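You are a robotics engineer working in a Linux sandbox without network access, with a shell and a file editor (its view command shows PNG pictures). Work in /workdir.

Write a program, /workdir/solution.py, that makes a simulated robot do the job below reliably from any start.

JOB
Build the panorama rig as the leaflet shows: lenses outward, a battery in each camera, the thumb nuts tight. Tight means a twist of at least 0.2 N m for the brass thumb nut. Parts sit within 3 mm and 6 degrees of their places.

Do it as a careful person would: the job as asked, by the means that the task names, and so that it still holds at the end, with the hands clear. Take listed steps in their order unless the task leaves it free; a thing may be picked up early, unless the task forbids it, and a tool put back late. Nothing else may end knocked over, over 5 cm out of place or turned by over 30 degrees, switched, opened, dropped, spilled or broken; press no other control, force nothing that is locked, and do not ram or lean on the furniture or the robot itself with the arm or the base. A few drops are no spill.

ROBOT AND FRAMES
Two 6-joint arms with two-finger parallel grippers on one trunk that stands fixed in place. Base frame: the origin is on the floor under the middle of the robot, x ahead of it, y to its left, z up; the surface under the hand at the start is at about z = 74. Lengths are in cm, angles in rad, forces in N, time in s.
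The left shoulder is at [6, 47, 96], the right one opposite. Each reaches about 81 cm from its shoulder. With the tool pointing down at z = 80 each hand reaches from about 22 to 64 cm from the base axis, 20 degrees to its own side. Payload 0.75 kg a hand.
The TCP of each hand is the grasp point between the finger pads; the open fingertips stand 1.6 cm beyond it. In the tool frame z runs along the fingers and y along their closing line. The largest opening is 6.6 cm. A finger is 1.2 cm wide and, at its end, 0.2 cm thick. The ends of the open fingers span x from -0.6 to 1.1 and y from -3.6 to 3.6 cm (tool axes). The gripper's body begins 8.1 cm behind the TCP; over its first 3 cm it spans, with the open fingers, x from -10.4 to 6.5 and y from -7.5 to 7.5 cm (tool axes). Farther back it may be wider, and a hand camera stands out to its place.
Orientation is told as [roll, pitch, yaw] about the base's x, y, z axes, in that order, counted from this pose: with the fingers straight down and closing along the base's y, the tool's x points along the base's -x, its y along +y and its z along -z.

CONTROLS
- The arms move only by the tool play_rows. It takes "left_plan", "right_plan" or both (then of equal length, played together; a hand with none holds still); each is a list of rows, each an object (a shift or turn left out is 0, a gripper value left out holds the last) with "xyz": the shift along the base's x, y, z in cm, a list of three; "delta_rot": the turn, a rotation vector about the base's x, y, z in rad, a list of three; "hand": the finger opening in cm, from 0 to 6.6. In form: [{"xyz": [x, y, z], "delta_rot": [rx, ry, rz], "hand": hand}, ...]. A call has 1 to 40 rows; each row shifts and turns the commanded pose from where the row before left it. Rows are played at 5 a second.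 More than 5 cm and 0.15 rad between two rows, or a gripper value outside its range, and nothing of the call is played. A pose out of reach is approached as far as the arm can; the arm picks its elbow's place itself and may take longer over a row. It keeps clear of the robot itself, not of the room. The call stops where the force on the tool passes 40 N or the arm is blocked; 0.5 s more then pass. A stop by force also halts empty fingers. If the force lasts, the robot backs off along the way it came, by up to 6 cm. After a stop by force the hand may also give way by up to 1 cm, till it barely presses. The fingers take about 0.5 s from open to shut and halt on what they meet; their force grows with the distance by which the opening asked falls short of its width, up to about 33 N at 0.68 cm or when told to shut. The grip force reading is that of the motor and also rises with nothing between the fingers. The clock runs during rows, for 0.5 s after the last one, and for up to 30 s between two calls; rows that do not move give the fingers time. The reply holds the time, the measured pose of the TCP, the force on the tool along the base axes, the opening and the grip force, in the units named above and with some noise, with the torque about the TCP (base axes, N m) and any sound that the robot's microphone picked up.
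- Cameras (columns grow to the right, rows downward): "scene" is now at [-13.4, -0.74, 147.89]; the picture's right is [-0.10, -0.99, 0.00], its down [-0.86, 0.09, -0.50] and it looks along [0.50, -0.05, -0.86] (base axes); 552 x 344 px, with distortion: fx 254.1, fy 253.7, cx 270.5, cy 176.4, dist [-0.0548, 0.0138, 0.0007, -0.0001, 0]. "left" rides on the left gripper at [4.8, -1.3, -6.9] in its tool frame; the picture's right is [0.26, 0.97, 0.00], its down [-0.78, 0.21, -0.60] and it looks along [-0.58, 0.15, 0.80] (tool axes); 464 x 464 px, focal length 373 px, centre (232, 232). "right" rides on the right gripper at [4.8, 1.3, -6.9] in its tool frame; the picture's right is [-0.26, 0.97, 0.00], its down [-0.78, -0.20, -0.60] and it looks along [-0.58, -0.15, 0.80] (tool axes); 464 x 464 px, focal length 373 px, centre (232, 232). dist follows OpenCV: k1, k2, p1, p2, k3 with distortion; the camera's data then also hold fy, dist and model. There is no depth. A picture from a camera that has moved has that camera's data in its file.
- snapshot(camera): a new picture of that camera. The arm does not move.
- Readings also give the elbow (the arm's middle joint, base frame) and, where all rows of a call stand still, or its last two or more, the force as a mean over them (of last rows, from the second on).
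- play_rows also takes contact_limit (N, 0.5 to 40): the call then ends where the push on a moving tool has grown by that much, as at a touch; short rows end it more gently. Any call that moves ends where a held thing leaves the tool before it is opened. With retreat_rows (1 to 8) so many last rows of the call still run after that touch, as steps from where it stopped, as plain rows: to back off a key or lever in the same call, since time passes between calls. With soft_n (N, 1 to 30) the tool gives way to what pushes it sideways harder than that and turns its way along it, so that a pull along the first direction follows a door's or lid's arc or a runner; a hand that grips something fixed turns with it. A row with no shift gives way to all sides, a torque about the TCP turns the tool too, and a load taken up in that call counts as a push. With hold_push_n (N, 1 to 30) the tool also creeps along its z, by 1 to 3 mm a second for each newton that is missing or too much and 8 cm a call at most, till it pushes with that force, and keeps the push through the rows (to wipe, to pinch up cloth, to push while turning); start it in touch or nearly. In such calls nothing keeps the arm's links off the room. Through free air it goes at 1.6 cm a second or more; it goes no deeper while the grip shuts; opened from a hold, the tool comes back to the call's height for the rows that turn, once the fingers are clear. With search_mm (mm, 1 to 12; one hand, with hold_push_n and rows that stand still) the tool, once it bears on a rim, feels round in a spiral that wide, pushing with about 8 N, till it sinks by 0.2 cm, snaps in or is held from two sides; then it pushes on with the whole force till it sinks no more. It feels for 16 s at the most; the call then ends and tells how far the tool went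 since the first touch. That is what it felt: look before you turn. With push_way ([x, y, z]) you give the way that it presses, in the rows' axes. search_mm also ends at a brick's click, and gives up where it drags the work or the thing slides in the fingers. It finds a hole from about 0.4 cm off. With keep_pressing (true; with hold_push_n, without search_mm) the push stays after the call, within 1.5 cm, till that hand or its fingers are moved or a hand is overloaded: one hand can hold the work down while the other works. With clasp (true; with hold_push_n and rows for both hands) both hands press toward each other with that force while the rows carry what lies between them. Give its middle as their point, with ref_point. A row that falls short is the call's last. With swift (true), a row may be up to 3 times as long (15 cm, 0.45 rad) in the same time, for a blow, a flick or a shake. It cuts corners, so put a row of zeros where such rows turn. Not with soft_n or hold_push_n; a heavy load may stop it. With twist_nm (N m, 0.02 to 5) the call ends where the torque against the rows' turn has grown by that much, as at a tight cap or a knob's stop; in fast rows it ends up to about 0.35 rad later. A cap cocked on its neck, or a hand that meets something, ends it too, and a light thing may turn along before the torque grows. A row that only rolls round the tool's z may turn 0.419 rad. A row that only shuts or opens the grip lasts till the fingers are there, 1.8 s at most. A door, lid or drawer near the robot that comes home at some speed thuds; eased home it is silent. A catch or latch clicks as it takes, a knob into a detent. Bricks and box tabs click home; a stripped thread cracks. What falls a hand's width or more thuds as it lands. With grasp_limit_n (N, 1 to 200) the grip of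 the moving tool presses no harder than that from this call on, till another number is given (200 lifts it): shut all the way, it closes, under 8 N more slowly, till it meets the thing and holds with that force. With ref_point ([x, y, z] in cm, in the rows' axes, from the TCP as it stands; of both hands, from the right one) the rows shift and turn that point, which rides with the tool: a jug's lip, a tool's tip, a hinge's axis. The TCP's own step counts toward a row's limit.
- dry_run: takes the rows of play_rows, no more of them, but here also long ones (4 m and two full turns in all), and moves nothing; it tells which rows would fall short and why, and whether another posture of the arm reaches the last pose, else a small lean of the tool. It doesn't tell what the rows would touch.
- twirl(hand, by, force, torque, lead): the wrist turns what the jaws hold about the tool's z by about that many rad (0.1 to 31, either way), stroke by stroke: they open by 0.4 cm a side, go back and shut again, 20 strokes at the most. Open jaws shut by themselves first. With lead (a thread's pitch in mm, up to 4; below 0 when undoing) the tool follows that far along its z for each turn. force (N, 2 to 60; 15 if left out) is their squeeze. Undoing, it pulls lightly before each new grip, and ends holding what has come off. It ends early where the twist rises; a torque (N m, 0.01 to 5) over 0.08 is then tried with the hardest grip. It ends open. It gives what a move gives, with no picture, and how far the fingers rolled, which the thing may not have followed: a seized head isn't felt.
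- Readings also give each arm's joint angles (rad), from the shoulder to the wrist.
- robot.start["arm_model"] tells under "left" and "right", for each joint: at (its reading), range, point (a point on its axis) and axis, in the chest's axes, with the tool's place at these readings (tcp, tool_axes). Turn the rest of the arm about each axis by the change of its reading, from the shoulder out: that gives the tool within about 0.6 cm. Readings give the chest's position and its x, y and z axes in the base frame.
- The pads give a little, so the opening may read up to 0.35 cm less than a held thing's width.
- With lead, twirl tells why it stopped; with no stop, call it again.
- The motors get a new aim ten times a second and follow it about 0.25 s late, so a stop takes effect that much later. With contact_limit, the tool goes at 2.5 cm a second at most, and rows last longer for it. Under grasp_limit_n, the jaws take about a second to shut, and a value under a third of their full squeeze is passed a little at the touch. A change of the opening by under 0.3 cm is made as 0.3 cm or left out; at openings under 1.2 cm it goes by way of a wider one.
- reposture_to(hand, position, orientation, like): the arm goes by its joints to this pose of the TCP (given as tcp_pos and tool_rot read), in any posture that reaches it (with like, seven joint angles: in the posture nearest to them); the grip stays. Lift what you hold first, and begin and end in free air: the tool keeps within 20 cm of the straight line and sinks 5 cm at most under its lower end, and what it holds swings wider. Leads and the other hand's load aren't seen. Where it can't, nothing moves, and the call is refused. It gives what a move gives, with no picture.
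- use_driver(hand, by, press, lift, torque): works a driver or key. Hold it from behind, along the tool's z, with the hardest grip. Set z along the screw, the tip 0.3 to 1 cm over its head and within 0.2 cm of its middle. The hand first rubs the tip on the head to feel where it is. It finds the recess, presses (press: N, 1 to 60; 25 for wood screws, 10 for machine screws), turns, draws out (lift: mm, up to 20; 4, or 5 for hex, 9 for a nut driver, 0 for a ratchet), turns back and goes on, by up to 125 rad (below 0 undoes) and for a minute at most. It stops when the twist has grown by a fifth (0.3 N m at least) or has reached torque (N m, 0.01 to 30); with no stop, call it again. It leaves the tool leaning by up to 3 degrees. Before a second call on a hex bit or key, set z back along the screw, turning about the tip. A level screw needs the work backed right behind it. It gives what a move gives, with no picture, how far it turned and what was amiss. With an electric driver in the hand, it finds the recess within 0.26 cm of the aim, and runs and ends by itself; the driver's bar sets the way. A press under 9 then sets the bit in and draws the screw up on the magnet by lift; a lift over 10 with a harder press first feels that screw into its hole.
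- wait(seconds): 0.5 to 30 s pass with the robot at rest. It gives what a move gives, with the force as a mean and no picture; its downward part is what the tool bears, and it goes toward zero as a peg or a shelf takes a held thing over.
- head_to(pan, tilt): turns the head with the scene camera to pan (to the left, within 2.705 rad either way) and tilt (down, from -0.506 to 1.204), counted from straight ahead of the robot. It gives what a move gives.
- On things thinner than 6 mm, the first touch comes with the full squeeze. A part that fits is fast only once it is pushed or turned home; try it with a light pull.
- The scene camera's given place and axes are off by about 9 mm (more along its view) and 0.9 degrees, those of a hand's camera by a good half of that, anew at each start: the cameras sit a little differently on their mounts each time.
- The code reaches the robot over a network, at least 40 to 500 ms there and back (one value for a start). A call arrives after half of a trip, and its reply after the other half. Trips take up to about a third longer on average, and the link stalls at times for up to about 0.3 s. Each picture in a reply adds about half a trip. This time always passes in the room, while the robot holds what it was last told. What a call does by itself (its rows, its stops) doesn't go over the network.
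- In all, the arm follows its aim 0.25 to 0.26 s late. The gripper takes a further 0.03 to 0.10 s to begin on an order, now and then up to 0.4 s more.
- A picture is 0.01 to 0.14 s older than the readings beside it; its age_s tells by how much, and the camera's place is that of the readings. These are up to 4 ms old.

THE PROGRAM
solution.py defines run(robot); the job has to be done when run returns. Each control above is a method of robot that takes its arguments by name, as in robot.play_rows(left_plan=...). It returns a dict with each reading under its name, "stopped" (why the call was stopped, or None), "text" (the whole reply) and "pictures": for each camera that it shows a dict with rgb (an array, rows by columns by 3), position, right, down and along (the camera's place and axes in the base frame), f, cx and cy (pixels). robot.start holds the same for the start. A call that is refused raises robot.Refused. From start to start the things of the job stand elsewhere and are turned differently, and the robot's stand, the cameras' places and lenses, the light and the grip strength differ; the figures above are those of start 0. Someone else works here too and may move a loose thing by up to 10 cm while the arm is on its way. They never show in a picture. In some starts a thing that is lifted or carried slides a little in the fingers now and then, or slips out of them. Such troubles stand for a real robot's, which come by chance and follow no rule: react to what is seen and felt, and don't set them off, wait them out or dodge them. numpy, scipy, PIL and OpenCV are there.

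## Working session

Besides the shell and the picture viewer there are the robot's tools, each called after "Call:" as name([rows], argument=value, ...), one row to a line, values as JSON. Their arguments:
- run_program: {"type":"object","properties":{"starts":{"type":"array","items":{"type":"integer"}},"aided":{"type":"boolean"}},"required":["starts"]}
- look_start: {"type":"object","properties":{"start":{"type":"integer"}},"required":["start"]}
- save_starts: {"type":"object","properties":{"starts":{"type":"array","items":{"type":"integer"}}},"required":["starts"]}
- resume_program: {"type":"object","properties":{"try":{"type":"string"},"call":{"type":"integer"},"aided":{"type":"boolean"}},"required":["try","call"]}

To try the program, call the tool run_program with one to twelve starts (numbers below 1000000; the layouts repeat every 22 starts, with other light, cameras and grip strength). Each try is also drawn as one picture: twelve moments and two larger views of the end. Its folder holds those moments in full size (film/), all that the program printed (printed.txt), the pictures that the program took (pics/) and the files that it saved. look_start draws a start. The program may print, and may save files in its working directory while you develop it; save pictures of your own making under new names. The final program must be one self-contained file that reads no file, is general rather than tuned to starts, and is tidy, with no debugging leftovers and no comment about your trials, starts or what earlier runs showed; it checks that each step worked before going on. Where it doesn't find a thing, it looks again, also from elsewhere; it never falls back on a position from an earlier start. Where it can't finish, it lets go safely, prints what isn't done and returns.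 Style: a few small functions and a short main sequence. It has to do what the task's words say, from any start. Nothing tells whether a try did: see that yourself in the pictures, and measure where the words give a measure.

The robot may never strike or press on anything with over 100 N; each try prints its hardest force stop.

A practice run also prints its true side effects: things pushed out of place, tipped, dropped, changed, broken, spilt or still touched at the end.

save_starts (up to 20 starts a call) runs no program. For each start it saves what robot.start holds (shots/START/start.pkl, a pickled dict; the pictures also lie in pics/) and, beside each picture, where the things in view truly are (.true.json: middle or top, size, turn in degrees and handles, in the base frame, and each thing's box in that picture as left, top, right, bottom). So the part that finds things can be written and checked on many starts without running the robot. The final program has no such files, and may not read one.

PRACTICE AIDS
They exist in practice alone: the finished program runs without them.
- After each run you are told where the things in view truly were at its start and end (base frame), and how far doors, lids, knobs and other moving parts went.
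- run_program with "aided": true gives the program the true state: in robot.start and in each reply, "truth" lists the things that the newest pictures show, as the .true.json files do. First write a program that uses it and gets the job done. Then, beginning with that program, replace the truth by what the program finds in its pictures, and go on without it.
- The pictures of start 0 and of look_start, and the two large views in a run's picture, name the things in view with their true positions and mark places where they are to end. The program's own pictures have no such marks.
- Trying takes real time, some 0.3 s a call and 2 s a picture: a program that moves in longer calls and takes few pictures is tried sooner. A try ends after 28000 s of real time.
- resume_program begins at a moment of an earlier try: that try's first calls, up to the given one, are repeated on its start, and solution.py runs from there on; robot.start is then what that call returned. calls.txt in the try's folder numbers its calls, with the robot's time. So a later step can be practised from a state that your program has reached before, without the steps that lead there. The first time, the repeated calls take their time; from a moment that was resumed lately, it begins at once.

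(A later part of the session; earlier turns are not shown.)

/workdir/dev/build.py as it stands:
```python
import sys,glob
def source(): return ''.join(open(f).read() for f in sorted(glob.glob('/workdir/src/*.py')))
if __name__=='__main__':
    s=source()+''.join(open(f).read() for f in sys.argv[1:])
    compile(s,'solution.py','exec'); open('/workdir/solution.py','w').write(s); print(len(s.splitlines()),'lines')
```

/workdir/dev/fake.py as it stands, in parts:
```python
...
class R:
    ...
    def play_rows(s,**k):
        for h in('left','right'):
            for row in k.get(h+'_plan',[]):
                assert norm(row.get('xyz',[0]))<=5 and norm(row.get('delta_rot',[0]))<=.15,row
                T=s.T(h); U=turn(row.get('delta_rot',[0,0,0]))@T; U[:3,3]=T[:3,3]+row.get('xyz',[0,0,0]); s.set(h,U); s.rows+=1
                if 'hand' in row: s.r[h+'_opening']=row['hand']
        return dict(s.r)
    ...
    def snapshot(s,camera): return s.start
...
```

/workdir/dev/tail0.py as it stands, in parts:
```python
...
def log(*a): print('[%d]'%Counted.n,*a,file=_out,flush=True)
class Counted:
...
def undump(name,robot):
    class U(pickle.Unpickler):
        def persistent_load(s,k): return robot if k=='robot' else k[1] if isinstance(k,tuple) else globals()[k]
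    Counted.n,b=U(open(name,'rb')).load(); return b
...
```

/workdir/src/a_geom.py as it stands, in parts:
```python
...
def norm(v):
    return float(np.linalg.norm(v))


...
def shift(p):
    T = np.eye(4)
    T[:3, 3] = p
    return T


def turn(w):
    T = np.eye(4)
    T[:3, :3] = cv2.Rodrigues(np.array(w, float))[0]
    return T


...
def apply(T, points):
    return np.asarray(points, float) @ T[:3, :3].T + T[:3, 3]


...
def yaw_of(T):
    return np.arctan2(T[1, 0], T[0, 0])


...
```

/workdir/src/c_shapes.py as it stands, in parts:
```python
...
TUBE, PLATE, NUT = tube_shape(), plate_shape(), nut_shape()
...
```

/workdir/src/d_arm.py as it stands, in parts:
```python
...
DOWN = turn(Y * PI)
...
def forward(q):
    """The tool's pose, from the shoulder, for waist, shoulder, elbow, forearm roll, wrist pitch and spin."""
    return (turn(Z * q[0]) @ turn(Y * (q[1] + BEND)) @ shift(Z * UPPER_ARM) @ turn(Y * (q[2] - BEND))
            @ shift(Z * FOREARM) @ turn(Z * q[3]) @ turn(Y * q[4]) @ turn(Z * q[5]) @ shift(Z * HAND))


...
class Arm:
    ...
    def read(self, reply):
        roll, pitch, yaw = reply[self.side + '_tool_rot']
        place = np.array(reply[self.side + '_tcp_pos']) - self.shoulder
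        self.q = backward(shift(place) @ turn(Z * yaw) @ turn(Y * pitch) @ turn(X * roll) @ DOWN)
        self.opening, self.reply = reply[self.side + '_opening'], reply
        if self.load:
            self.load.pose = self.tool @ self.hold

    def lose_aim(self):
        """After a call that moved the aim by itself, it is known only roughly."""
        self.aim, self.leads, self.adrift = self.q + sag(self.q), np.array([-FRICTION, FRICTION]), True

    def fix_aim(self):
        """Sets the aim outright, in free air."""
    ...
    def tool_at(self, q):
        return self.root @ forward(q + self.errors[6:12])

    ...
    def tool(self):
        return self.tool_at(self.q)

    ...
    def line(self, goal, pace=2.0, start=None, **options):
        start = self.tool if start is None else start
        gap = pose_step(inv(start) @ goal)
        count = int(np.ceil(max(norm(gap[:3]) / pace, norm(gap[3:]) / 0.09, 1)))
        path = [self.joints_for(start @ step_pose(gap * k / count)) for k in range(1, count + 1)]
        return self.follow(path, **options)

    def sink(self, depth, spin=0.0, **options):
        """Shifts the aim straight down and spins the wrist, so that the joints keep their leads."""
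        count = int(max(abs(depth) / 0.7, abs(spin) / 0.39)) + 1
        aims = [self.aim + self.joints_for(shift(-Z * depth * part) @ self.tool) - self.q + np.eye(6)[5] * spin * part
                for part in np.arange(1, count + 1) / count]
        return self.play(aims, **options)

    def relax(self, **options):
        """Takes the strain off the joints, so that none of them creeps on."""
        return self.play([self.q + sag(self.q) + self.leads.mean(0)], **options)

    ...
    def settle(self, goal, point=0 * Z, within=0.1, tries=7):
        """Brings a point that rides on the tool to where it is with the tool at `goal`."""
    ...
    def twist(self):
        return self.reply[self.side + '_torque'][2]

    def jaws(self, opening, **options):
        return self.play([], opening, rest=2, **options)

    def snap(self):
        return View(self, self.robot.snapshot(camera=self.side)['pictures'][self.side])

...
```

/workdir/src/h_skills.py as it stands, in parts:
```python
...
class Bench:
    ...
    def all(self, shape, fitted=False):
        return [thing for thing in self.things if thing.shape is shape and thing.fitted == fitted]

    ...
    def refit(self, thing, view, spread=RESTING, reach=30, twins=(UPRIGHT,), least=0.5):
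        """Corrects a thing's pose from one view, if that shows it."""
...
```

```bash
cd /workdir && cat > dev/x10.py <<'EOF'
def run(robot):
    robot=Counted(robot); b=undump('/workdir/runs/022_start1/s635.pkl',robot); a=b.right; Counted.n=735
    nut=b.all(NUT,True)[0]; a.read(robot.start); a.lose_aim(); a.line(shift(Z*3)@a.tool); a.fix_aim()
    def tr():
        r=robot.snapshot(camera='right'); T=r.get('truth',[]); T=T['things'] if isinstance(T,dict) else T
        n=[t for t in T if 'nut' in t['name']]; n=min(n,key=lambda t:norm(np.subtract(t['centre'],nut.at))) if n else None
        return (n and (n['centre'],n['yaw'])),[t['yaw'] for t in T if t['name'] in('rig base','blue top plate')]
    def note(t,truth=True): log(t,'off',(apply(a.tool,Z)-apply(G,Z))*10,'q6 %.3f lead %.3f'%(a.q[5],a.aim[5]-a.q[5]),'T',a.twist(),'F',a.reply['right_ft_force'],a.opening,a.reply['right_grip_force'],*(tr() if truth else ()))
    def grab(q6,shut=True):
        global G
        if a.adrift: a.fix_aim()
        a.sink(0,q6-a.q[5]); b.refit(nut,a.snap(),(.3,.3,.3,.02,.02,.01),60,least=.4)
        G=shift(nut.at)@turn(Z*yaw_of(a.tool@DOWN))@DOWN@shift([-.25,0,-.95])
        a.line(G,1.0); a.settle(G,Z,.1,5); note('settled',0); a.relax(rest=3); note('relaxed',0)
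        if shut: a.jaws(0,grasp_limit_n=200); note('shut')
    def release():
        a.relax(); a.jaws(4.2); note('open'); a.line(shift(Z*2)@a.tool)
    def spin(step,n,rest=0,**o):
        ax=a.tool_at(a.q)[:3,2]; ax=forward(a.q)[:3,2]
        a.read(robot.play_rows(right_plan=[{'delta_rot':(ax*step).tolist()}]*n+[{}]*rest,**o))
        a.aim[5]+=step*n
        if a.reply['stopped']: a.lose_aim()
        log('   text',a.reply['text'][:260].replace('\n',' | '))
    nut.pose=shift(apply(a.tool,Z*.85)-Z*3)
    grab(-2.75)
    for k in range(6):
        spin(.1,6,twist_nm=.1); note('run .1')
        if a.reply['stopped'] and a.q[5]>-.6: break
    release()
    for T in (.15,.2,.25,.3,.4):
        grab(-.3); spin(.04,8,twist_nm=T); note('try %.2f'%T)
        if T==.4:
            for k in range(4): a.read(robot.wait(seconds=.5)); note('wait',0)
        release()
    grab(-.3)
    a.read(robot.twirl(hand='right',by=.6,force=60,torque=.3,lead=1.0)); log(a.reply['text']); a.lose_aim(); note('twirl')
    a.line(shift(Z*2)@a.tool)
EOF
python3 dev/build.py dev/tail0.py dev/x10.py
```

```text
1649 lines
```

Call:
resume_program(try="023_start1", call=735, aided=true)

```text
start 1: the program ran to its end; ended at 1671 s after 115 calls; force stops 0; side effects: none; picture: runs/025_start1/film.png
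truly, at the start (base frame, cm): rig base middle [49.1, -6.0, 79.9], turned 8.0 degrees; rig camera middle [39.7, 26.3, 78.1], turned -8.0 degrees; teal battery middle [26.4, 20.5, 75.7], turned -100.0 degrees; rig camera middle [48.5, 35.7, 77.7], turned 120.0 degrees; teal battery middle [59.8, 24.1, 76.5], turned -166.0 degrees; rig camera middle [30.5, -8.1, 78.1], turned -40.0 degrees; teal battery middle [41.4, 9.5, 76.5], turned 3.0 degrees; rig camera middle [52.7, 26.0, 78.1], turned -98.0 degrees; teal battery middle [28.3, 25.8, 76.5], turned -26.0 degrees; rig camera middle [43.5, 16.7, 78.1], turned 152.0 degrees; teal battery middle [38.4, 32.9, 76.5], turned 133.0 degrees; rig camera middle [31.2, 2.4, 78.1], turned 144.0 degrees; teal battery middle [58.3, 16.6, 76.5], turned 116.0 degrees; blue top plate middle [56.2, -27.9, 76.2], turned -179.0 degrees; spacer tube middle [33.5, -23.0, 79.5], turned -90.0 degrees; spacer tube middle [33.5, -28.0, 79.5], turned -90.0 degrees
truly, at the end (base frame, cm): rig base middle [47.3, -33.1, 79.9], turned 158.0 degrees; rig camera middle [48.2, -39.3, 79.1], turned 8.0 degrees; rig camera middle [52.3, -29.3, 79.1], turned 128.0 degrees; rig camera middle [53.2, -35.4, 79.1], turned 68.0 degrees; rig camera middle [41.5, -30.8, 79.1], turned -111.0 degrees; rig camera middle [46.5, -26.9, 79.1], turned -172.0 degrees; teal battery middle [52.9, -35.4, 81.5], turned 68.0 degrees; rig camera middle [42.4, -37.0, 79.1], turned -52.0 degrees; teal battery middle [48.1, -38.9, 81.5], turned 9.0 degrees; blue top plate middle [46.2, -33.3, 84.6], turned -82.0 degrees; spacer tube middle [50.3, -25.9, 79.5], turned -24.0 degrees; spacer tube middle [52.1, -39.3, 79.5], turned -144.0 degrees; spacer tube middle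 [39.6, -34.1, 79.5], turned 97.0 degrees; brass thumb nut middle [39.6, -34.2, 85.1], turned 97.0 degrees; brass thumb nut middle [50.3, -25.9, 85.1], turned -166.0 degrees; brass thumb nut middle [52.1, -39.3, 84.5], turned 173.0 degrees
```

```bash
cd /workdir && cut -c1-420 runs/025_start1/log.txt
```

```text
[739]   refit nut 0.73 50 [-0.37 -0.14 -0.61] [-0.09 -0.06  0.  ]
[744] settled off [-0.62  0.22 -0.95] q6 -2.739 lead 0.001 T -0.08 F [11.9, 2.9, -2.6] 3.84 0.0
[745] relaxed off [-1.48  0.53 -0.76] q6 -2.741 lead 0.004 T -0.02 F [0.2, 2.1, -1.3] 3.84 0.1
[747] shut off [-1.8   0.41 -0.66] q6 -2.740 lead 0.003 T -0.02 F [-6.9, -1.2, 0.6] 2.46 22.8 None [162.0, -78.0]
[748]    text time: 1552.0 | left_tcp_pos: [29.63, 37.77, 99.73] | left_tool_rot: [-0.023, -0.019, 0.047] | left_ft_force: [-0.4, 0.3, 0.5] | left_torque: [-0.04, -0.02, -0.01] | left_opening: 2.49 | left_grip_force: 0.1 | left_joint angles: [0.361, -0.342, 0.0, 2.133, 0.014, 1.325, 0.40
[749] run .1 off [-1.83  1.88 -0.63] q6 -2.132 lead -0.006 T 0.1 F [-4.1, -0.9, -0.1] 2.46 22.9 ([52.8, -38.6, 84.5], -61.0) [161.0, -79.0]
[750]    text time: 1554.0 | left_tcp_pos: [29.63, 37.77, 99.73] | left_tool_rot: [-0.023, -0.019, 0.047] | left_ft_force: [-0.2, 0.2, -0.7] | left_torque: [-0.01, -0.03, -0.02] | left_opening: 2.49 | left_grip_force: 0.0 | left_joint angles: [0.361, -0.342, 0.0, 2.133, 0.014, 1.325, 0.4
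[751] run .1 off [-2.44  0.62 -0.58] q6 -1.520 lead -0.018 T 0.12 F [-8.6, -0.6, -0.1] 2.46 23.4 ([39.9, -34.2, 85.1], 99.0) [160.0, -80.0]
[752]    text time: 1556.0 | left_tcp_pos: [29.63, 37.77, 99.73] | left_tool_rot: [-0.023, -0.019, 0.047] | left_ft_force: [-0.4, -0.9, 1.1] | left_torque: [0.0, 0.02, -0.01] | left_opening: 2.49 | left_grip_force: 0.0 | left_joint angles: [0.361, -0.342, 0.0, 2.133, 0.014, 1.325, 0.403]
[753] run .1 off [-2.04 -1.36 -0.33] q6 -0.905 lead -0.033 T 0.14 F [-7.8, -2.9, 0.1] 2.46 22.4 ([52.4, -39.0, 84.5], -129.0) [159.0, -81.0]
[754]    text time: 1558.8 | left_tcp_pos: [29.63, 37.77, 99.73] | left_tool_rot: [-0.023, -0.019, 0.047] | left_ft_force: [-0.7, 0.9, -0.5] | left_torque: [0.0, 0.02, -0.04] | left_opening: 2.49 | left_grip_force: 0.0 | left_joint angles: [0.361, -0.342, 0.0, 2.133, 0.014, 1.325, 0.403]
[755] run .1 off [-1.47 -4.09 -0.07] q6 -0.303 lead -0.034 T 0.27 F [-6.3, -2.1, -0.9] 2.46 23.1 ([52.3, -39.1, 84.5], -161.0) [159.0, -81.0]
[756]    text time: 1561.7 | left_tcp_pos: [29.63, 37.77, 99.73] | left_tool_rot: [-0.023, -0.019, 0.047] | left_ft_force: [0.6, 0.3, -0.3] | left_torque: [-0.01, 0.04, 0.01] | left_opening: 2.49 | left_grip_force: 0.0 | left_joint angles: [0.361, -0.342, 0.0, 2.133, 0.014, 1.325, 0.403]
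[757] run .1 off [-1.77 -6.77  0.7 ] q6 0.320 lead -0.057 T 0.16 F [-7.9, -3.5, -0.6] 2.49 23.0 ([52.2, -39.2, 84.5], -171.0) [158.0, -82.0]
[758]    text time: 1564.5 | left_tcp_pos: [29.63, 37.77, 99.73] | left_tool_rot: [-0.023, -0.019, 0.047] | left_ft_force: [0.4, 0.6, 0.0] | left_torque: [0.0, -0.02, 0.03] | left_opening: 2.49 | left_grip_force: 0.0 | left_joint angles: [0.361, -0.342, 0.0, 2.133, 0.014, 1.325, 0.403] | l
[759] run .1 off [-1.77 -8.94  1.27] q6 0.925 lead -0.063 T 0.3 F [-11.2, -4.9, 0.1] 2.49 22.3 ([52.2, -39.1, 84.5], -171.0) [158.0, -82.0]
[762] open off [ -3.45 -11.01   4.21] q6 0.989 lead -0.063 T 0.1 F [-9.4, -2.1, 0.2] 4.23 0.0 ([52.1, -39.2, 84.5], -171.0) [158.0, -82.0]
[765]   refit nut 0.77 30 [-0.83 -0.65 -0.21] [ 0.02  0.02 -0.  ]
[770] settled off [ 0.06 -0.45  0.35] q6 -0.427 lead -0.041 T 0.07 F [9.1, 1.3, -3.4] 4.23 0.1
[771] relaxed off [-0.1  -0.33 -0.85] q6 -0.428 lead -0.042 T 0.07 F [9.4, 1.2, -0.9] 4.23 0.0
[773] shut off [-0.3  -0.14 -0.75] q6 -0.427 lead -0.043 T 0.01 F [4.1, 0.2, -0.2] 2.49 23.4 ([52.1, -39.2, 84.5], -172.0) [158.0, -82.0]
[774]    text time: 1583.6 | left_tcp_pos: [29.63, 37.77, 99.73] | left_tool_rot: [-0.023, -0.019, 0.047] | left_ft_force: [0.1, 0.0, -0.2] | left_torque: [-0.04, 0.0, -0.03] | left_opening: 2.49 | left_grip_force: 0.0 | left_joint angles: [0.361, -0.342, 0.0, 2.133, 0.014, 1.325, 0.403]
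[775] try 0.15 off [-0.9  -1.36 -0.42] q6 -0.118 lead 0.000 T 0.04 F [0.1, 0.4, 0.1] 2.46 23.4 ([52.1, -39.2, 84.5], -172.0) [158.0, -82.0]
[778] open off [-0.79 -1.78 -0.41] q6 -0.117 lead -0.001 T 0.01 F [0.2, -0.1, -0.2] 4.14 0.2 ([52.1, -39.2, 84.5], -172.0) [158.0, -82.0]
[782]   refit nut 0.78 51 [ 0.03 -0.   -0.04] [ 0.01 -0.03  0.  ]
[783] settled off [-0.1   0.17 -0.94] q6 -0.298 lead -0.003 T -0.08 F [1.1, 1.9, 5.4] 4.14 0.1
[784] relaxed off [-0.11  0.29 -0.94] q6 -0.299 lead 0.002 T -0.07 F [0.5, 1.5, -0.3] 4.14 0.0
[786] shut off [-0.11  0.09 -0.94] q6 -0.300 lead 0.002 T 0.06 F [-1.3, -0.2, -0.7] 2.46 22.6 ([52.1, -39.2, 84.5], -172.0) [158.0, -82.0]
[787]    text time: 1598.2 | left_tcp_pos: [29.63, 37.77, 99.73] | left_tool_rot: [-0.023, -0.019, 0.047] | left_ft_force: [0.6, 0.3, 0.3] | left_torque: [-0.05, -0.03, -0.06] | left_opening: 2.49 | left_grip_force: 0.1 | left_joint angles: [0.361, -0.342, 0.0, 2.133, 0.014, 1.325, 0.403
[788] try 0.20 off [-0.58 -0.95 -0.  ] q6 0.018 lead 0.005 T 0.35 F [-4.3, -1.9, -0.3] 2.49 23.7 ([52.1, -39.2, 84.5], -173.0) [158.0, -82.0]
[791] open off [-1.   -1.89 -0.19] q6 0.019 lead -0.000 T 0.08 F [-1.5, -0.9, -0.6] 4.2 0.0 ([52.1, -39.2, 84.5], -173.0) [158.0, -82.0]
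[794]   refit nut 0.81 50 [-0.04 -0.01  0.04] [ 0.06 -0.07  0.  ]
[798] settled off [0.31 0.42 0.38] q6 -0.302 lead -0.009 T 0.08 F [-3.0, -0.6, 2.0] 4.2 0.0
[799] relaxed off [-0.21 -0.32  0.39] q6 -0.301 lead -0.006 T 0.02 F [-1.1, -0.3, -1.6] 4.2 0.1
[801] shut off [-0.09 -0.13  0.29] q6 -0.299 lead -0.008 T -0.06 F [8.2, 2.5, 1.1] 2.49 22.8 ([52.1, -39.2, 84.5], -173.0) [158.0, -82.0]
[802]    text time: 1615.5 | left_tcp_pos: [29.63, 37.77, 99.73] | left_tool_rot: [-0.023, -0.019, 0.047] | left_ft_force: [0.3, -0.8, -0.1] | left_torque: [-0.01, 0.01, 0.0] | left_opening: 2.49 | left_grip_force: 0.0 | left_joint angles: [0.361, -0.342, 0.0, 2.133, 0.014, 1.325, 0.403]
[803] try 0.25 off [-0.7  -1.16  0.52] q6 0.018 lead -0.004 T 0.28 F [-4.7, -2.1, -0.7] 2.49 23.5 ([52.1, -39.2, 84.5], -174.0) [158.0, -82.0]
[806] open off [-1.92 -1.73  0.84] q6 0.021 lead -0.009 T 0.01 F [-4.4, -1.3, -1.1] 4.2 0.0 ([52.1, -39.2, 84.5], -174.0) [158.0, -82.0]
[809]   refit nut 0.80 50 [-0.01 -0.02 -0.03] [ 0.   -0.06  0.  ]
[812] settled off [ 0.91  0.06 -0.2 ] q6 -0.325 lead -0.015 T -0.09 F [1.5, 1.3, 3.2] 4.2 0.1
[813] relaxed off [ 1.77 -0.27 -0.48] q6 -0.323 lead -0.010 T 0.09 F [6.2, 0.2, 2.6] 4.2 0.7
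[815] shut off [ 1.16  0.63 -0.49] q6 -0.323 lead -0.011 T 0.02 F [-0.1, -0.1, -0.3] 2.49 23.6 ([52.1, -39.2, 84.5], -173.0) [158.0, -82.0]
[816]    text time: 1631.5 | left_tcp_pos: [29.63, 37.77, 99.73] | left_tool_rot: [-0.023, -0.019, 0.047] | left_ft_force: [0.2, 0.7, -0.3] | left_torque: [0.02, -0.02, -0.02] | left_opening: 2.49 | left_grip_force: 0.2 | left_joint angles: [0.361, -0.342, 0.0, 2.133, 0.014, 1.325, 0.403
[817] try 0.30 off [ 0.67 -0.71 -0.25] q6 -0.011 lead -0.003 T 0.45 F [-4.0, -1.9, 0.6] 2.46 23.1 ([52.1, -39.2, 84.5], -178.0) [158.0, -82.0]
[820] open off [ 2.08 -5.14  0.02] q6 0.002 lead -0.021 T 0.07 F [1.0, -0.9, 0.5] 4.14 0.1 ([52.1, -39.2, 84.4], -178.0) [158.0, -82.0]
[823]   refit nut 0.80 50 [0.01 0.   0.02] [ 0.01 -0.11  0.  ]
[826] settled off [-0.1  -0.44  0.44] q6 -0.321 lead -0.019 T 0.01 F [0.5, 1.6, 4.1] 4.14 0.0
[827] relaxed off [ 0.27 -1.36  0.18] q6 -0.310 lead -0.022 T 0.07 F [1.7, 0.0, -0.6] 4.14 0.1
[829] shut off [-0.15 -0.34  0.27] q6 -0.309 lead -0.023 T 0.02 F [-1.4, -0.8, -0.2] 2.49 22.7 ([52.1, -39.3, 84.5], -177.0) [158.0, -82.0]
[830]    text time: 1646.6 | left_tcp_pos: [29.63, 37.77, 99.73] | left_tool_rot: [-0.023, -0.019, 0.047] | left_ft_force: [-0.4, 0.8, 0.1] | left_torque: [-0.02, 0.02, -0.03] | left_opening: 2.49 | left_grip_force: 0.0 | left_joint angles: [0.361, -0.342, 0.0, 2.133, 0.014, 1.325, 0.403
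[831] try 0.40 off [-0.53 -1.25  0.5 ] q6 -0.000 lead -0.012 T 0.49 F [-4.5, -0.3, 0.6] 2.46 22.7 ([52.1, -39.3, 84.5], -177.0) [158.0, -82.0]
[832] wait off [-0.53 -1.35  0.5 ] q6 0.004 lead -0.016 T 0.34 F [-3.5, -1.6, -0.4] 2.46 22.9
[833] wait off [-0.53 -1.33  0.5 ] q6 0.004 lead -0.016 T 0.32 F [-3.9, -1.6, 0.5] 2.46 22.4
[834] wait off [-0.53 -1.33  0.5 ] q6 0.004 lead -0.016 T 0.3 F [-3.6, -1.9, -0.4] 2.46 23.4
[835] wait off [-0.43 -1.33  0.5 ] q6 0.004 lead -0.016 T 0.28 F [-3.9, -1.3, -0.4] 2.46 23.1
[838] open off [-0.25 -1.81  0.46] q6 0.019 lead -0.027 T 0.03 F [-0.5, -1.1, 0.6] 4.17 0.0 ([52.1, -39.3, 84.5], -177.0) [158.0, -82.0]
[841]   refit nut 0.80 50 [ 0.03 -0.03 -0.02] [0.08 0.07 0.  ]
[844] settled off [ 0.01  0.65 -1.  ] q6 -0.336 lead -0.027 T 0.06 F [-9.0, -1.4, 2.4] 4.17 0.0
[845] relaxed off [ 0.37  0.47 -0.77] q6 -0.329 lead -0.018 T 0.08 F [-1.8, -1.2, -0.5] 4.17 0.1
[847] shut off [ 0.7   0.47 -0.37] q6 -0.325 lead -0.022 T 0.02 F [3.4, 0.8, 0.5] 2.49 23.3 ([52.1, -39.3, 84.5], -177.0) [158.0, -82.0]
[848] time: 1669.2
left_tcp_pos: [29.63, 37.77, 99.73]
left_tool_rot: [-0.023, -0.019, 0.047]
left_ft_force: [0.1, 0.2, -0.2]
left_mean force: [0.03, 0.07, -0.23]
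left_torque: [0.01, 0.0, 0.01]
left_opening: 2.49
left_grip_force: 0.0
left_joint angles: [0.361, -0.342, 0.0, 2.133, 0.014, 1.325, 0.403]
left_elbow: [1.9, 48.6, 126.3]
right_tcp_pos: [52.46, -39.25, 85.41]
right_tool_rot: [0.01, -0.009, -0.117]
right_ft_force: [-0.9, -0.4, -1.0]
right_mean force: [-0.6, -0.85, -1.4]
right_torque: [-0.07, -0.11, 0.16]
right_opening: 3.96
right_grip_force: 0.2
right_joint angles: [0.162, 0.524, 0.0, 1.518, 0.009, 1.089, 0.272]
right_elbow: [25.9, -43.71, 119.0]
chest position: [-0.0, 0.01, 96.0]
chest axes: [[1.0, 0.0, 0.0], [0.0, 1.0, 0.0], [0.0, 0.0, 1.0]]
head pan, tilt: [0.028, 0.749]
stops so far: 4, the hardest at 48 N
fingers rolled: 0.593
strokes: 1
[849] twirl off [ 1.03 -1.28 -0.24] q6 0.276 lead 0.000 T 0.16 F [-0.9, -0.4, -1.0] 3.96 0.2 ([52.1, -39.3, 84.5], 173.0) [158.0, -82.0]
```

```bash
cd /workdir && python3 - <<'EOF'
s=open('dev/x10.py').read()
head=s[:s.index("    grab(-2.75)")]
head+='''    a.sink(0,.3); T=[a.twist()]
    for k in range(5): a.read(robot.wait(seconds=.5)); T.append(a.twist())
    log('free air',T)
    a.sink(0,.3); T=[a.twist()]
    for k in range(3): a.read(robot.wait(seconds=2)); T.append(a.twist())
    log('free air',T)
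    grab(-2.75); T=[]
    for k in range(14):
        a.sink(0,.28,rest=1); T.append(a.twist())
        if T[-1]>.25: break
    note('seat'); log(T); release()
    def waits():
        T=[a.twist()]
        for k in range(3): a.read(robot.wait(seconds=1)); T.append(a.twist())
        log('waits',T)
    for n in (1,1,2,2):
        grab(-.3); a.sink(0,.385*n); waits(); note('fast %d'%n); release()
    for T in (.3,.3,.6):
        grab(-.3)
        a.read(robot.twirl(hand='right',by=.8,force=60,torque=T,lead=1.0)); log(a.reply['text'][a.reply['text'].index('stops so'):],a.reply['stopped']); a.lose_aim(); note('twirl')
        a.line(shift(Z*2)@a.tool)
'''
open('dev/x11.py','w').write(head)
EOF
python3 dev/build.py dev/tail0.py dev/x11.py; for d in runs/01[5-9]* runs/02*; do echo $d $(wc -l < $d/calls.txt) $(stat -c %y $d/solution.py | cut -c12-19) $(stat -c %y $d/film.png | cut -c12-19) $(ls -tr $d/pics | head -1 | xargs -I{} stat -c %y $d/pics/{} | cut -c12-19); done
```

```text
1657 lines
runs/015_start1 83 23:12:26 00:00:00 00:00:00
runs/015_start2 84 23:12:12 00:00:00 00:00:00
runs/015_start3 85 23:12:26 00:00:00 00:00:00
runs/015_start4 85 23:12:13 00:00:00 00:00:00
runs/015_start5 85 23:12:26 00:00:00 00:00:00
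runs/015_start7 87 23:12:13 00:00:00 00:00:00
runs/015_start8 82 23:12:26 00:00:00 00:00:00
runs/015_start9 88 23:12:13 00:00:00 00:00:00
runs/016_start1 498 23:17:04 00:00:00 00:00:00
runs/017_start1 581 23:33:31 00:00:00 00:00:00
runs/018_start1 595 23:49:13 00:00:00 00:00:00
runs/019_start1 668 00:01:03 00:00:00 00:00:00
runs/020_start1 692 00:08:41 00:00:00 00:00:00
runs/021_start10 81 00:20:27 00:00:00 00:00:00
runs/021_start11 86 00:20:13 00:00:00 00:00:00
runs/021_start12 83 00:20:13 00:00:00 00:00:00
runs/021_start14 82 00:20:38 00:00:00 00:00:00
runs/021_start15 85 00:20:26 00:00:00 00:00:00
runs/021_start16 84 00:20:27 00:00:00 00:00:00
runs/021_start17 82 00:20:13 00:00:00 00:00:00
runs/021_start18 82 00:20:25 00:00:00 00:00:00
runs/021_start19 84 00:20:13 00:00:00 00:00:00
runs/022_start1 773 00:56:34 00:00:00 00:00:00
runs/023_start1 1104 01:07:34 00:00:00 00:00:00
runs/024_start1 848 01:45:02 00:00:00 00:00:00
runs/025_start1 850 01:58:17 00:00:00 00:00:00
```

Call:
resume_program(try="023_start1", call=735, aided=true)

```text
start 1: the program ran to its end; ended at 1756 s after 137 calls; force stops 0; side effects: none; picture: runs/026_start1/film.png
truly, at the start (base frame, cm): rig base middle [49.1, -6.0, 79.9], turned 8.0 degrees; rig camera middle [39.7, 26.3, 78.1], turned -8.0 degrees; teal battery middle [26.4, 20.5, 75.7], turned -100.0 degrees; rig camera middle [48.5, 35.7, 77.7], turned 120.0 degrees; teal battery middle [59.8, 24.1, 76.5], turned -166.0 degrees; rig camera middle [30.5, -8.1, 78.1], turned -40.0 degrees; teal battery middle [41.4, 9.5, 76.5], turned 3.0 degrees; rig camera middle [52.7, 26.0, 78.1], turned -98.0 degrees; teal battery middle [28.3, 25.8, 76.5], turned -26.0 degrees; rig camera middle [43.5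, 16.7, 78.1], turned 152.0 degrees; teal battery middle [38.4, 32.9, 76.5], turned 133.0 degrees; rig camera middle [31.2, 2.4, 78.1], turned 144.0 degrees; teal battery middle [58.3, 16.6, 76.5], turned 116.0 degrees; blue top plate middle [56.2, -27.9, 76.2], turned -179.0 degrees; spacer tube middle [33.5, -23.0, 79.5], turned -90.0 degrees; spacer tube middle [33.5, -28.0, 79.5], turned -90.0 degrees
truly, at the end (base frame, cm): rig base middle [49.7, -36.9, 79.9], turned 153.0 degrees; rig camera middle [50.0, -43.2, 79.1], turned 3.0 degrees; rig camera middle [55.0, -33.5, 79.1], turned 123.0 degrees; rig camera middle [55.3, -39.8, 79.1], turned 63.0 degrees; teal battery middle [54.7, -33.7, 81.5], turned -57.0 degrees; rig camera middle [44.1, -34.1, 79.1], turned -117.0 degrees; rig camera middle [49.4, -30.7, 79.1], turned -177.0 degrees; teal battery middle [55.0, -39.6, 81.5], turned 63.0 degrees; rig camera middle [44.4, -40.3, 79.1], turned -57.0 degrees; teal battery middle [50.0, -42.8, 81.5], turned 3.0 degrees; blue top plate middle [48.6, -37.0, 84.6], turned -87.0 degrees; spacer tube middle [53.3, -30.0, 79.5], turned -29.0 degrees; spacer tube middle [53.9, -43.5, 79.5], turned -148.0 degrees; spacer tube middle [42.0, -37.3, 79.5], turned 93.0 degrees; brass thumb nut middle [41.9, -37.3, 85.1], turned 92.0 degrees; brass thumb nut middle [53.3, -30.0, 85.1], turned -171.0 degrees
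```

```bash
cd /workdir; grep -v "settled\|relaxed\|refit" runs/026_start1/log.txt | cut -c1-260
```

```text
[743] free air [0.1, 0.14, 0.12, 0.14, 0.15, 0.12]
[747] free air [0.14, 0.13, 0.09, 0.15]
[754] shut off [ 0.14  0.38 -1.04] q6 -2.730 lead 0.111 T -0.04 F [-1.1, 0.3, 0.0] 2.46 23.1 None [162.0, -78.0]
[764] seat off [ 0.62 -1.18 -0.91] q6 -0.225 lead 0.125 T 0.36 F [2.0, -0.4, -0.3] 2.46 23.1 ([52.7, -38.7, 84.5], -166.0) [161.0, -79.0]
[764] [0.19, 0.12, 0.12, 0.1, 0.12, 0.19, 0.16, 0.24, 0.36]
[767] open off [ 0.11 -1.73 -0.8 ] q6 -0.222 lead 0.109 T 0.08 F [3.2, 0.6, -0.7] 4.26 0.0 ([52.7, -38.7, 84.5], -166.0) [161.0, -79.0]
[774] shut off [-0.75 -0.37 -0.19] q6 -0.299 lead 0.108 T 0.03 F [-6.4, -1.3, 0.6] 2.46 22.9 ([52.7, -38.7, 84.5], -166.0) [161.0, -79.0]
[778] waits [0.3, 0.21, 0.25, 0.19]
[779] fast 1 off [-0.64 -0.98 -0.08] q6 0.072 lead 0.122 T 0.19 F [-2.3, -1.7, 0.0] 2.49 23.7 ([52.7, -38.7, 84.5], -171.0) [161.0, -79.0]
[782] open off [-0.95 -1.51  0.02] q6 0.073 lead 0.108 T 0.05 F [-1.9, -0.4, -1.1] 4.2 0.0 ([52.7, -38.7, 84.5], -171.0) [161.0, -79.0]
[793] shut off [1.04 0.87 0.77] q6 -0.292 lead 0.106 T 0.03 F [4.3, 0.7, 0.0] 2.46 23.2 ([52.7, -38.7, 84.5], -171.0) [161.0, -79.0]
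[797] waits [0.33, 0.24, 0.27, 0.23]
[798] fast 1 off [ 0.73 -0.87  0.89] q6 0.081 lead 0.118 T 0.23 F [-1.0, -1.9, -0.1] 2.49 23.0 ([52.7, -38.7, 84.5], -172.0) [161.0, -79.0]
[801] open off [ 0.68 -0.45  2.27] q6 0.080 lead 0.110 T -0.06 F [-7.7, -1.5, -0.8] 4.2 0.1 ([52.7, -38.7, 84.5], -172.0) [161.0, -79.0]
[810] shut off [-0.42 -0.24  0.08] q6 -0.314 lead 0.105 T -0.04 F [1.9, 0.0, 1.0] 2.49 22.7 ([52.7, -38.7, 84.5], -172.0) [161.0, -79.0]
[814] waits [0.3, 0.25, 0.18, 0.25]
[815] fast 2 off [-1.26 -1.69  0.29] q6 0.448 lead 0.114 T 0.25 F [-8.5, -2.0, 0.3] 2.46 23.1 ([52.7, -38.6, 84.5], -172.0) [161.0, -79.0]
[818] open off [-1.18 -1.16  0.48] q6 0.447 lead 0.104 T -0.03 F [-4.6, -0.9, 0.3] 4.17 0.1 ([52.7, -38.6, 84.5], -172.0) [161.0, -79.0]
[828] shut off [ 0.39  0.15 -0.88] q6 -0.275 lead 0.108 T 0.12 F [3.9, -0.5, 0.4] 2.46 23.3 ([52.7, -38.6, 84.5], -172.0) [161.0, -79.0]
[832] waits [0.39, 0.33, 0.28, 0.26]
[833] fast 2 off [-0.02 -2.18 -0.76] q6 0.486 lead 0.118 T 0.26 F [2.5, -1.0, -0.3] 2.49 23.0 ([52.7, -38.6, 84.5], 160.0) [161.0, -80.0]
[836] open off [-0.14 -1.76 -0.57] q6 0.487 lead 0.107 T 0.03 F [3.9, 0.6, -1.1] 4.2 0.2 ([52.7, -38.6, 84.5], 160.0) [161.0, -80.0]
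[845] shut off [-0.55 -0.8  -1.01] q6 -0.301 lead 0.110 T -0.03 F [8.5, 1.0, 1.6] 2.46 23.4 ([52.7, -38.6, 84.4], 160.0) [161.0, -80.0]
[846] stops so far: 4, the hardest at 48 N
fingers rolled: 0.419
strokes: 2
stopped: the grip shut on nothing the grip shut on nothing
[847] twirl off [-0.97 -0.29 -5.16] q6 1.980 lead 0.000 T 0.18 F [-5.0, -1.4, 3.7] 4.11 23.0 ([53.6, -39.2, 84.4], 153.0) [163.0, -77.0]
[859] shut off [ 1.91 -5.57  0.96] q6 -0.303 lead -0.000 T -0.12 F [1.4, 1.2, -1.3] 0.0 17.7 ([54.0, -43.5, 84.4], 170.0) [153.0, -87.0]
[860] stops so far: 4, the hardest at 48 N
fingers rolled: 0.0
strokes: 0
stopped: the jaws are shut, and hold nothing the jaws are shut, and hold nothing
[861] twirl off [ 2.01 -5.67  1.16] q6 -0.304 lead 0.000 T -0.13 F [0.9, 0.4, -0.8] 0.0 18.4 ([54.0, -43.5, 84.4], 170.0) [153.0, -87.0]
[869] shut off [ 0.16 -0.15 -0.38] q6 -0.296 lead -0.001 T 0.02 F [-0.7, -0.7, -1.1] 0.0 18.3 ([54.0, -43.5, 84.4], 170.0) [153.0, -87.0]
[870] stops so far: 4, the hardest at 48 N
fingers rolled: 0.0
strokes: 0
stopped: the jaws are shut, and hold nothing the jaws are shut, and hold nothing
[871] twirl off [ 0.26 -0.05 -0.18] q6 -0.296 lead 0.000 T -0.01 F [-1.4, -0.6, -0.8] 0.0 17.6 ([54.0, -43.5, 84.4], 170.0) [153.0, -87.0]
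```

```bash
cd /workdir && python3 - <<'EOF'
s=open('dev/x10.py').read()
head=s[:s.index("    grab(-2.75)")].replace("def grab(q6,shut=True)","def grab(q6,shut=True,x=.25,z=.95)").replace("shift([-.25,0,-.95])","shift([-x,0,-z])")
head+='''    grab(-2.75); T=[]
    for k in range(14):
        a.sink(0,.28,rest=0); T.append(a.twist())
        if T[-1]>.3: break
    note('seat'); log(T); release()
    for x,z in ((.1,1.25),(.1,.95),(.1,.7),(.35,1.25),(.35,.95),(.35,.7),(-.1,.7),(.1,.95)):
        grab(-.3,x=x,z=z); T=[]; O=[]
        for k in range(9):
            if not a.sink(0,.06,rest=0): break
            T.append(a.twist()); O.append(a.opening)
        note('x %.2f z %.2f'%(x,z)); log('   ',np.array(T),np.array(O)); release()
'''
open('dev/x11.py','w').write(head)
EOF
python3 dev/build.py dev/tail0.py dev/x11.py
```

```text
1647 lines
```

Call:
resume_program(try="023_start1", call=735, aided=true)

```text
start 1: the program ran to its end; ended at 1720 s after 204 calls; force stops 0; side effects: none; picture: runs/027_start1/film.png
truly, at the start (base frame, cm): rig base middle [49.1, -6.0, 79.9], turned 8.0 degrees; rig camera middle [39.7, 26.3, 78.1], turned -8.0 degrees; teal battery middle [26.4, 20.5, 75.7], turned -100.0 degrees; rig camera middle [48.5, 35.7, 77.7], turned 120.0 degrees; teal battery middle [59.8, 24.1, 76.5], turned -166.0 degrees; rig camera middle [30.5, -8.1, 78.1], turned -40.0 degrees; teal battery middle [41.4, 9.5, 76.5], turned 3.0 degrees; rig camera middle [52.7, 26.0, 78.1], turned -98.0 degrees; teal battery middle [28.3, 25.8, 76.5], turned -26.0 degrees; rig camera middle [43.5, 16.7, 78.1], turned 152.0 degrees; teal battery middle [38.4, 32.9, 76.5], turned 133.0 degrees; rig camera middle [31.2, 2.4, 78.1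], turned 144.0 degrees; teal battery middle [58.3, 16.6, 76.5], turned 116.0 degrees; blue top plate middle [56.2, -27.9, 76.2], turned -179.0 degrees; spacer tube middle [33.5, -23.0, 79.5], turned -90.0 degrees; spacer tube middle [33.5, -28.0, 79.5], turned -90.0 degrees
truly, at the end (base frame, cm): rig base middle [47.5, -32.7, 79.9], turned 160.0 degrees; rig camera middle [48.6, -38.9, 79.1], turned 10.0 degrees; rig camera middle [52.3, -28.8, 79.1], turned 130.0 degrees; rig camera middle [53.4, -34.9, 79.1], turned 70.0 degrees; rig camera middle [41.7, -30.6, 79.1], turned -110.0 degrees; rig camera middle [46.5, -26.6, 79.1], turned -170.0 degrees; teal battery middle [53.1, -34.8, 81.5], turned 70.0 degrees; rig camera middle [42.7, -36.8, 79.1], turned -50.0 degrees; teal battery middle [48.5, -38.5, 81.5], turned 10.0 degrees; blue top plate middle [46.4, -33.0, 84.6], turned -80.0 degrees; spacer tube middle [50.3, -25.5, 79.5], turned -22.0 degrees; spacer tube middle [52.5, -38.8, 79.5], turned -142.0 degrees; spacer tube middle [39.9, -34.0, 79.5], turned 99.0 degrees; brass thumb nut middle [39.8, -34.0, 85.1], turned 99.0 degrees; brass thumb nut middle [50.2, -25.4, 85.1], turned -164.0 degrees; brass thumb nut middle [52.5, -38.8, 84.4], turned 129.0 degrees
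```

```bash
cd /workdir; grep -v "settled\|relaxed\|refit\|open off" runs/027_start1/log.txt | cut -c1-260
```

```text
[744] shut off [-1.42  0.49 -1.28] q6 -2.738 lead -0.002 T 0.04 F [-6.2, -1.7, 0.2] 2.46 22.6 None [162.0, -78.0]
[754] seat off [ 0.23 -1.91 -1.36] q6 -0.238 lead 0.018 T 0.38 F [-3.4, -2.0, -0.4] 2.46 22.8 ([52.5, -38.8, 84.5], -166.0) [160.0, -80.0]
[754] [0.24, 0.18, 0.15, 0.17, 0.22, 0.17, 0.17, 0.21, 0.38]
[768] shut off [0.69 0.86 1.36] q6 -0.295 lead 0.002 T -0.04 F [-1.3, 0.1, 0.0] 2.46 23.2 ([52.5, -38.8, 84.5], -166.0) [160.0, -80.0]
[778] x 0.10 z 1.25 off [ 0.48 -0.55  1.67] q6 0.233 lead 0.015 T 0.22 F [0.3, -0.9, 0.0] 2.46 23.1 ([52.5, -38.8, 84.5], -171.0) [160.0, -80.0]
[778]     [0.38 0.38 0.41 0.36 0.34 0.34 0.26 0.25 0.22] [2.46 2.46 2.46 2.49 2.49 2.49 2.49 2.49 2.46]
[789] shut off [-0.07  0.26 -0.65] q6 -0.283 lead 0.003 T -0.01 F [-1.5, 0.2, 0.2] 2.46 23.0 ([52.5, -38.8, 84.5], -171.0) [160.0, -80.0]
[799] x 0.10 z 0.95 off [ 0.64 -0.76 -0.04] q6 0.245 lead 0.014 T 0.19 F [-1.5, 0.4, 0.0] 2.46 22.8 ([52.5, -38.8, 84.5], -172.0) [160.0, -80.0]
[799]     [0.2  0.28 0.37 0.35 0.3  0.3  0.26 0.23 0.19] [2.46 2.46 2.46 2.46 2.49 2.49 2.49 2.49 2.46]
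[810] shut off [1.13 0.44 1.59] q6 -0.284 lead 0.004 T 0.01 F [3.9, 1.0, 1.1] 2.46 23.5 ([52.5, -38.8, 84.5], -172.0) [160.0, -80.0]
[820] x 0.10 z 0.70 off [ 1.13 -0.87  1.7 ] q6 0.237 lead 0.023 T 0.29 F [2.2, -0.8, 0.2] 2.46 23.2 ([52.5, -38.8, 84.4], 164.0) [160.0, -80.0]
[820]     [0.21 0.22 0.25 0.19 0.26 0.21 0.19 0.25 0.29] [2.46 2.46 2.46 2.46 2.46 2.43 2.46 2.46 2.46]
[830] shut off [-0.49 -0.42  0.03] q6 -0.282 lead 0.002 T 0.08 F [2.9, -0.3, 0.9] 2.49 23.5 ([52.5, -38.8, 84.5], 175.0) [160.0, -80.0]
[840] x 0.35 z 1.25 off [ 0.34 -2.16  0.46] q6 0.246 lead 0.015 T 0.31 F [-0.6, -0.9, -0.2] 2.49 23.1 ([52.5, -38.8, 84.5], 175.0) [160.0, -80.0]
[840]     [0.31 0.27 0.26 0.23 0.23 0.33 0.42 0.34 0.31] [2.49 2.49 2.49 2.46 2.46 2.46 2.46 2.49 2.49]
[853] shut off [-0.47 -0.17 -0.52] q6 -0.293 lead 0.002 T 0.18 F [-6.5, -0.5, 0.3] 2.49 23.0 ([52.5, -38.8, 84.5], 175.0) [160.0, -80.0]
[863] x 0.35 z 0.95 off [ 0.04 -1.97 -0.61] q6 0.229 lead 0.021 T 0.29 F [0.6, -2.0, 0.8] 2.49 23.1 ([52.5, -38.8, 84.4], 145.0) [160.0, -80.0]
[863]     [0.25 0.22 0.27 0.3  0.28 0.31 0.3  0.28 0.29] [2.49 2.49 2.49 2.49 2.49 2.49 2.49 2.49 2.49]
[878] shut off [1.18 0.45 1.39] q6 -0.273 lead 0.001 T 0.03 F [3.5, 0.3, 3.7] 2.49 22.7 ([52.5, -38.8, 84.4], 155.0) [160.0, -80.0]
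[888] x 0.35 z 0.70 off [ 0.78 -1.76  1.3 ] q6 0.248 lead 0.020 T 0.35 F [5.3, -1.3, 6.5] 2.43 22.9 ([52.5, -38.8, 84.4], 135.0) [160.0, -80.0]
[888]     [0.26 0.22 0.23 0.3  0.22 0.25 0.27 0.35 0.35] [2.49 2.46 2.46 2.46 2.46 2.46 2.46 2.46 2.43]
[903] shut off [1.06 0.44 1.66] q6 -0.310 lead 0.002 T 0.08 F [-6.8, -1.9, 2.7] 2.49 22.7 ([52.5, -38.7, 84.5], 145.0) [160.0, -80.0]
[913] x -0.10 z 0.70 off [0.53 0.28 1.37] q6 0.212 lead 0.020 T 0.42 F [-0.4, 0.0, 5.8] 2.49 22.6 ([52.5, -38.8, 84.4], 120.0) [160.0, -80.0]
[913]     [0.2  0.25 0.2  0.22 0.36 0.39 0.44 0.43 0.42] [2.49 2.49 2.49 2.49 2.49 2.49 2.49 2.49 2.49]
[925] shut off [-0.32 -0.13  0.73] q6 -0.286 lead -0.001 T 0.09 F [4.0, 0.5, 0.5] 2.46 22.5 ([52.5, -38.7, 84.5], 129.0) [160.0, -80.0]
[935] x 0.10 z 0.95 off [-0.33 -0.95  1.14] q6 0.241 lead 0.012 T 0.18 F [-4.3, -2.2, -0.3] 2.46 22.4 ([52.5, -38.8, 84.5], 129.0) [160.0, -80.0]
[935]     [0.21 0.3  0.44 0.43 0.36 0.3  0.29 0.23 0.18] [2.46 2.46 2.46 2.49 2.49 2.49 2.49 2.49 2.46]
```

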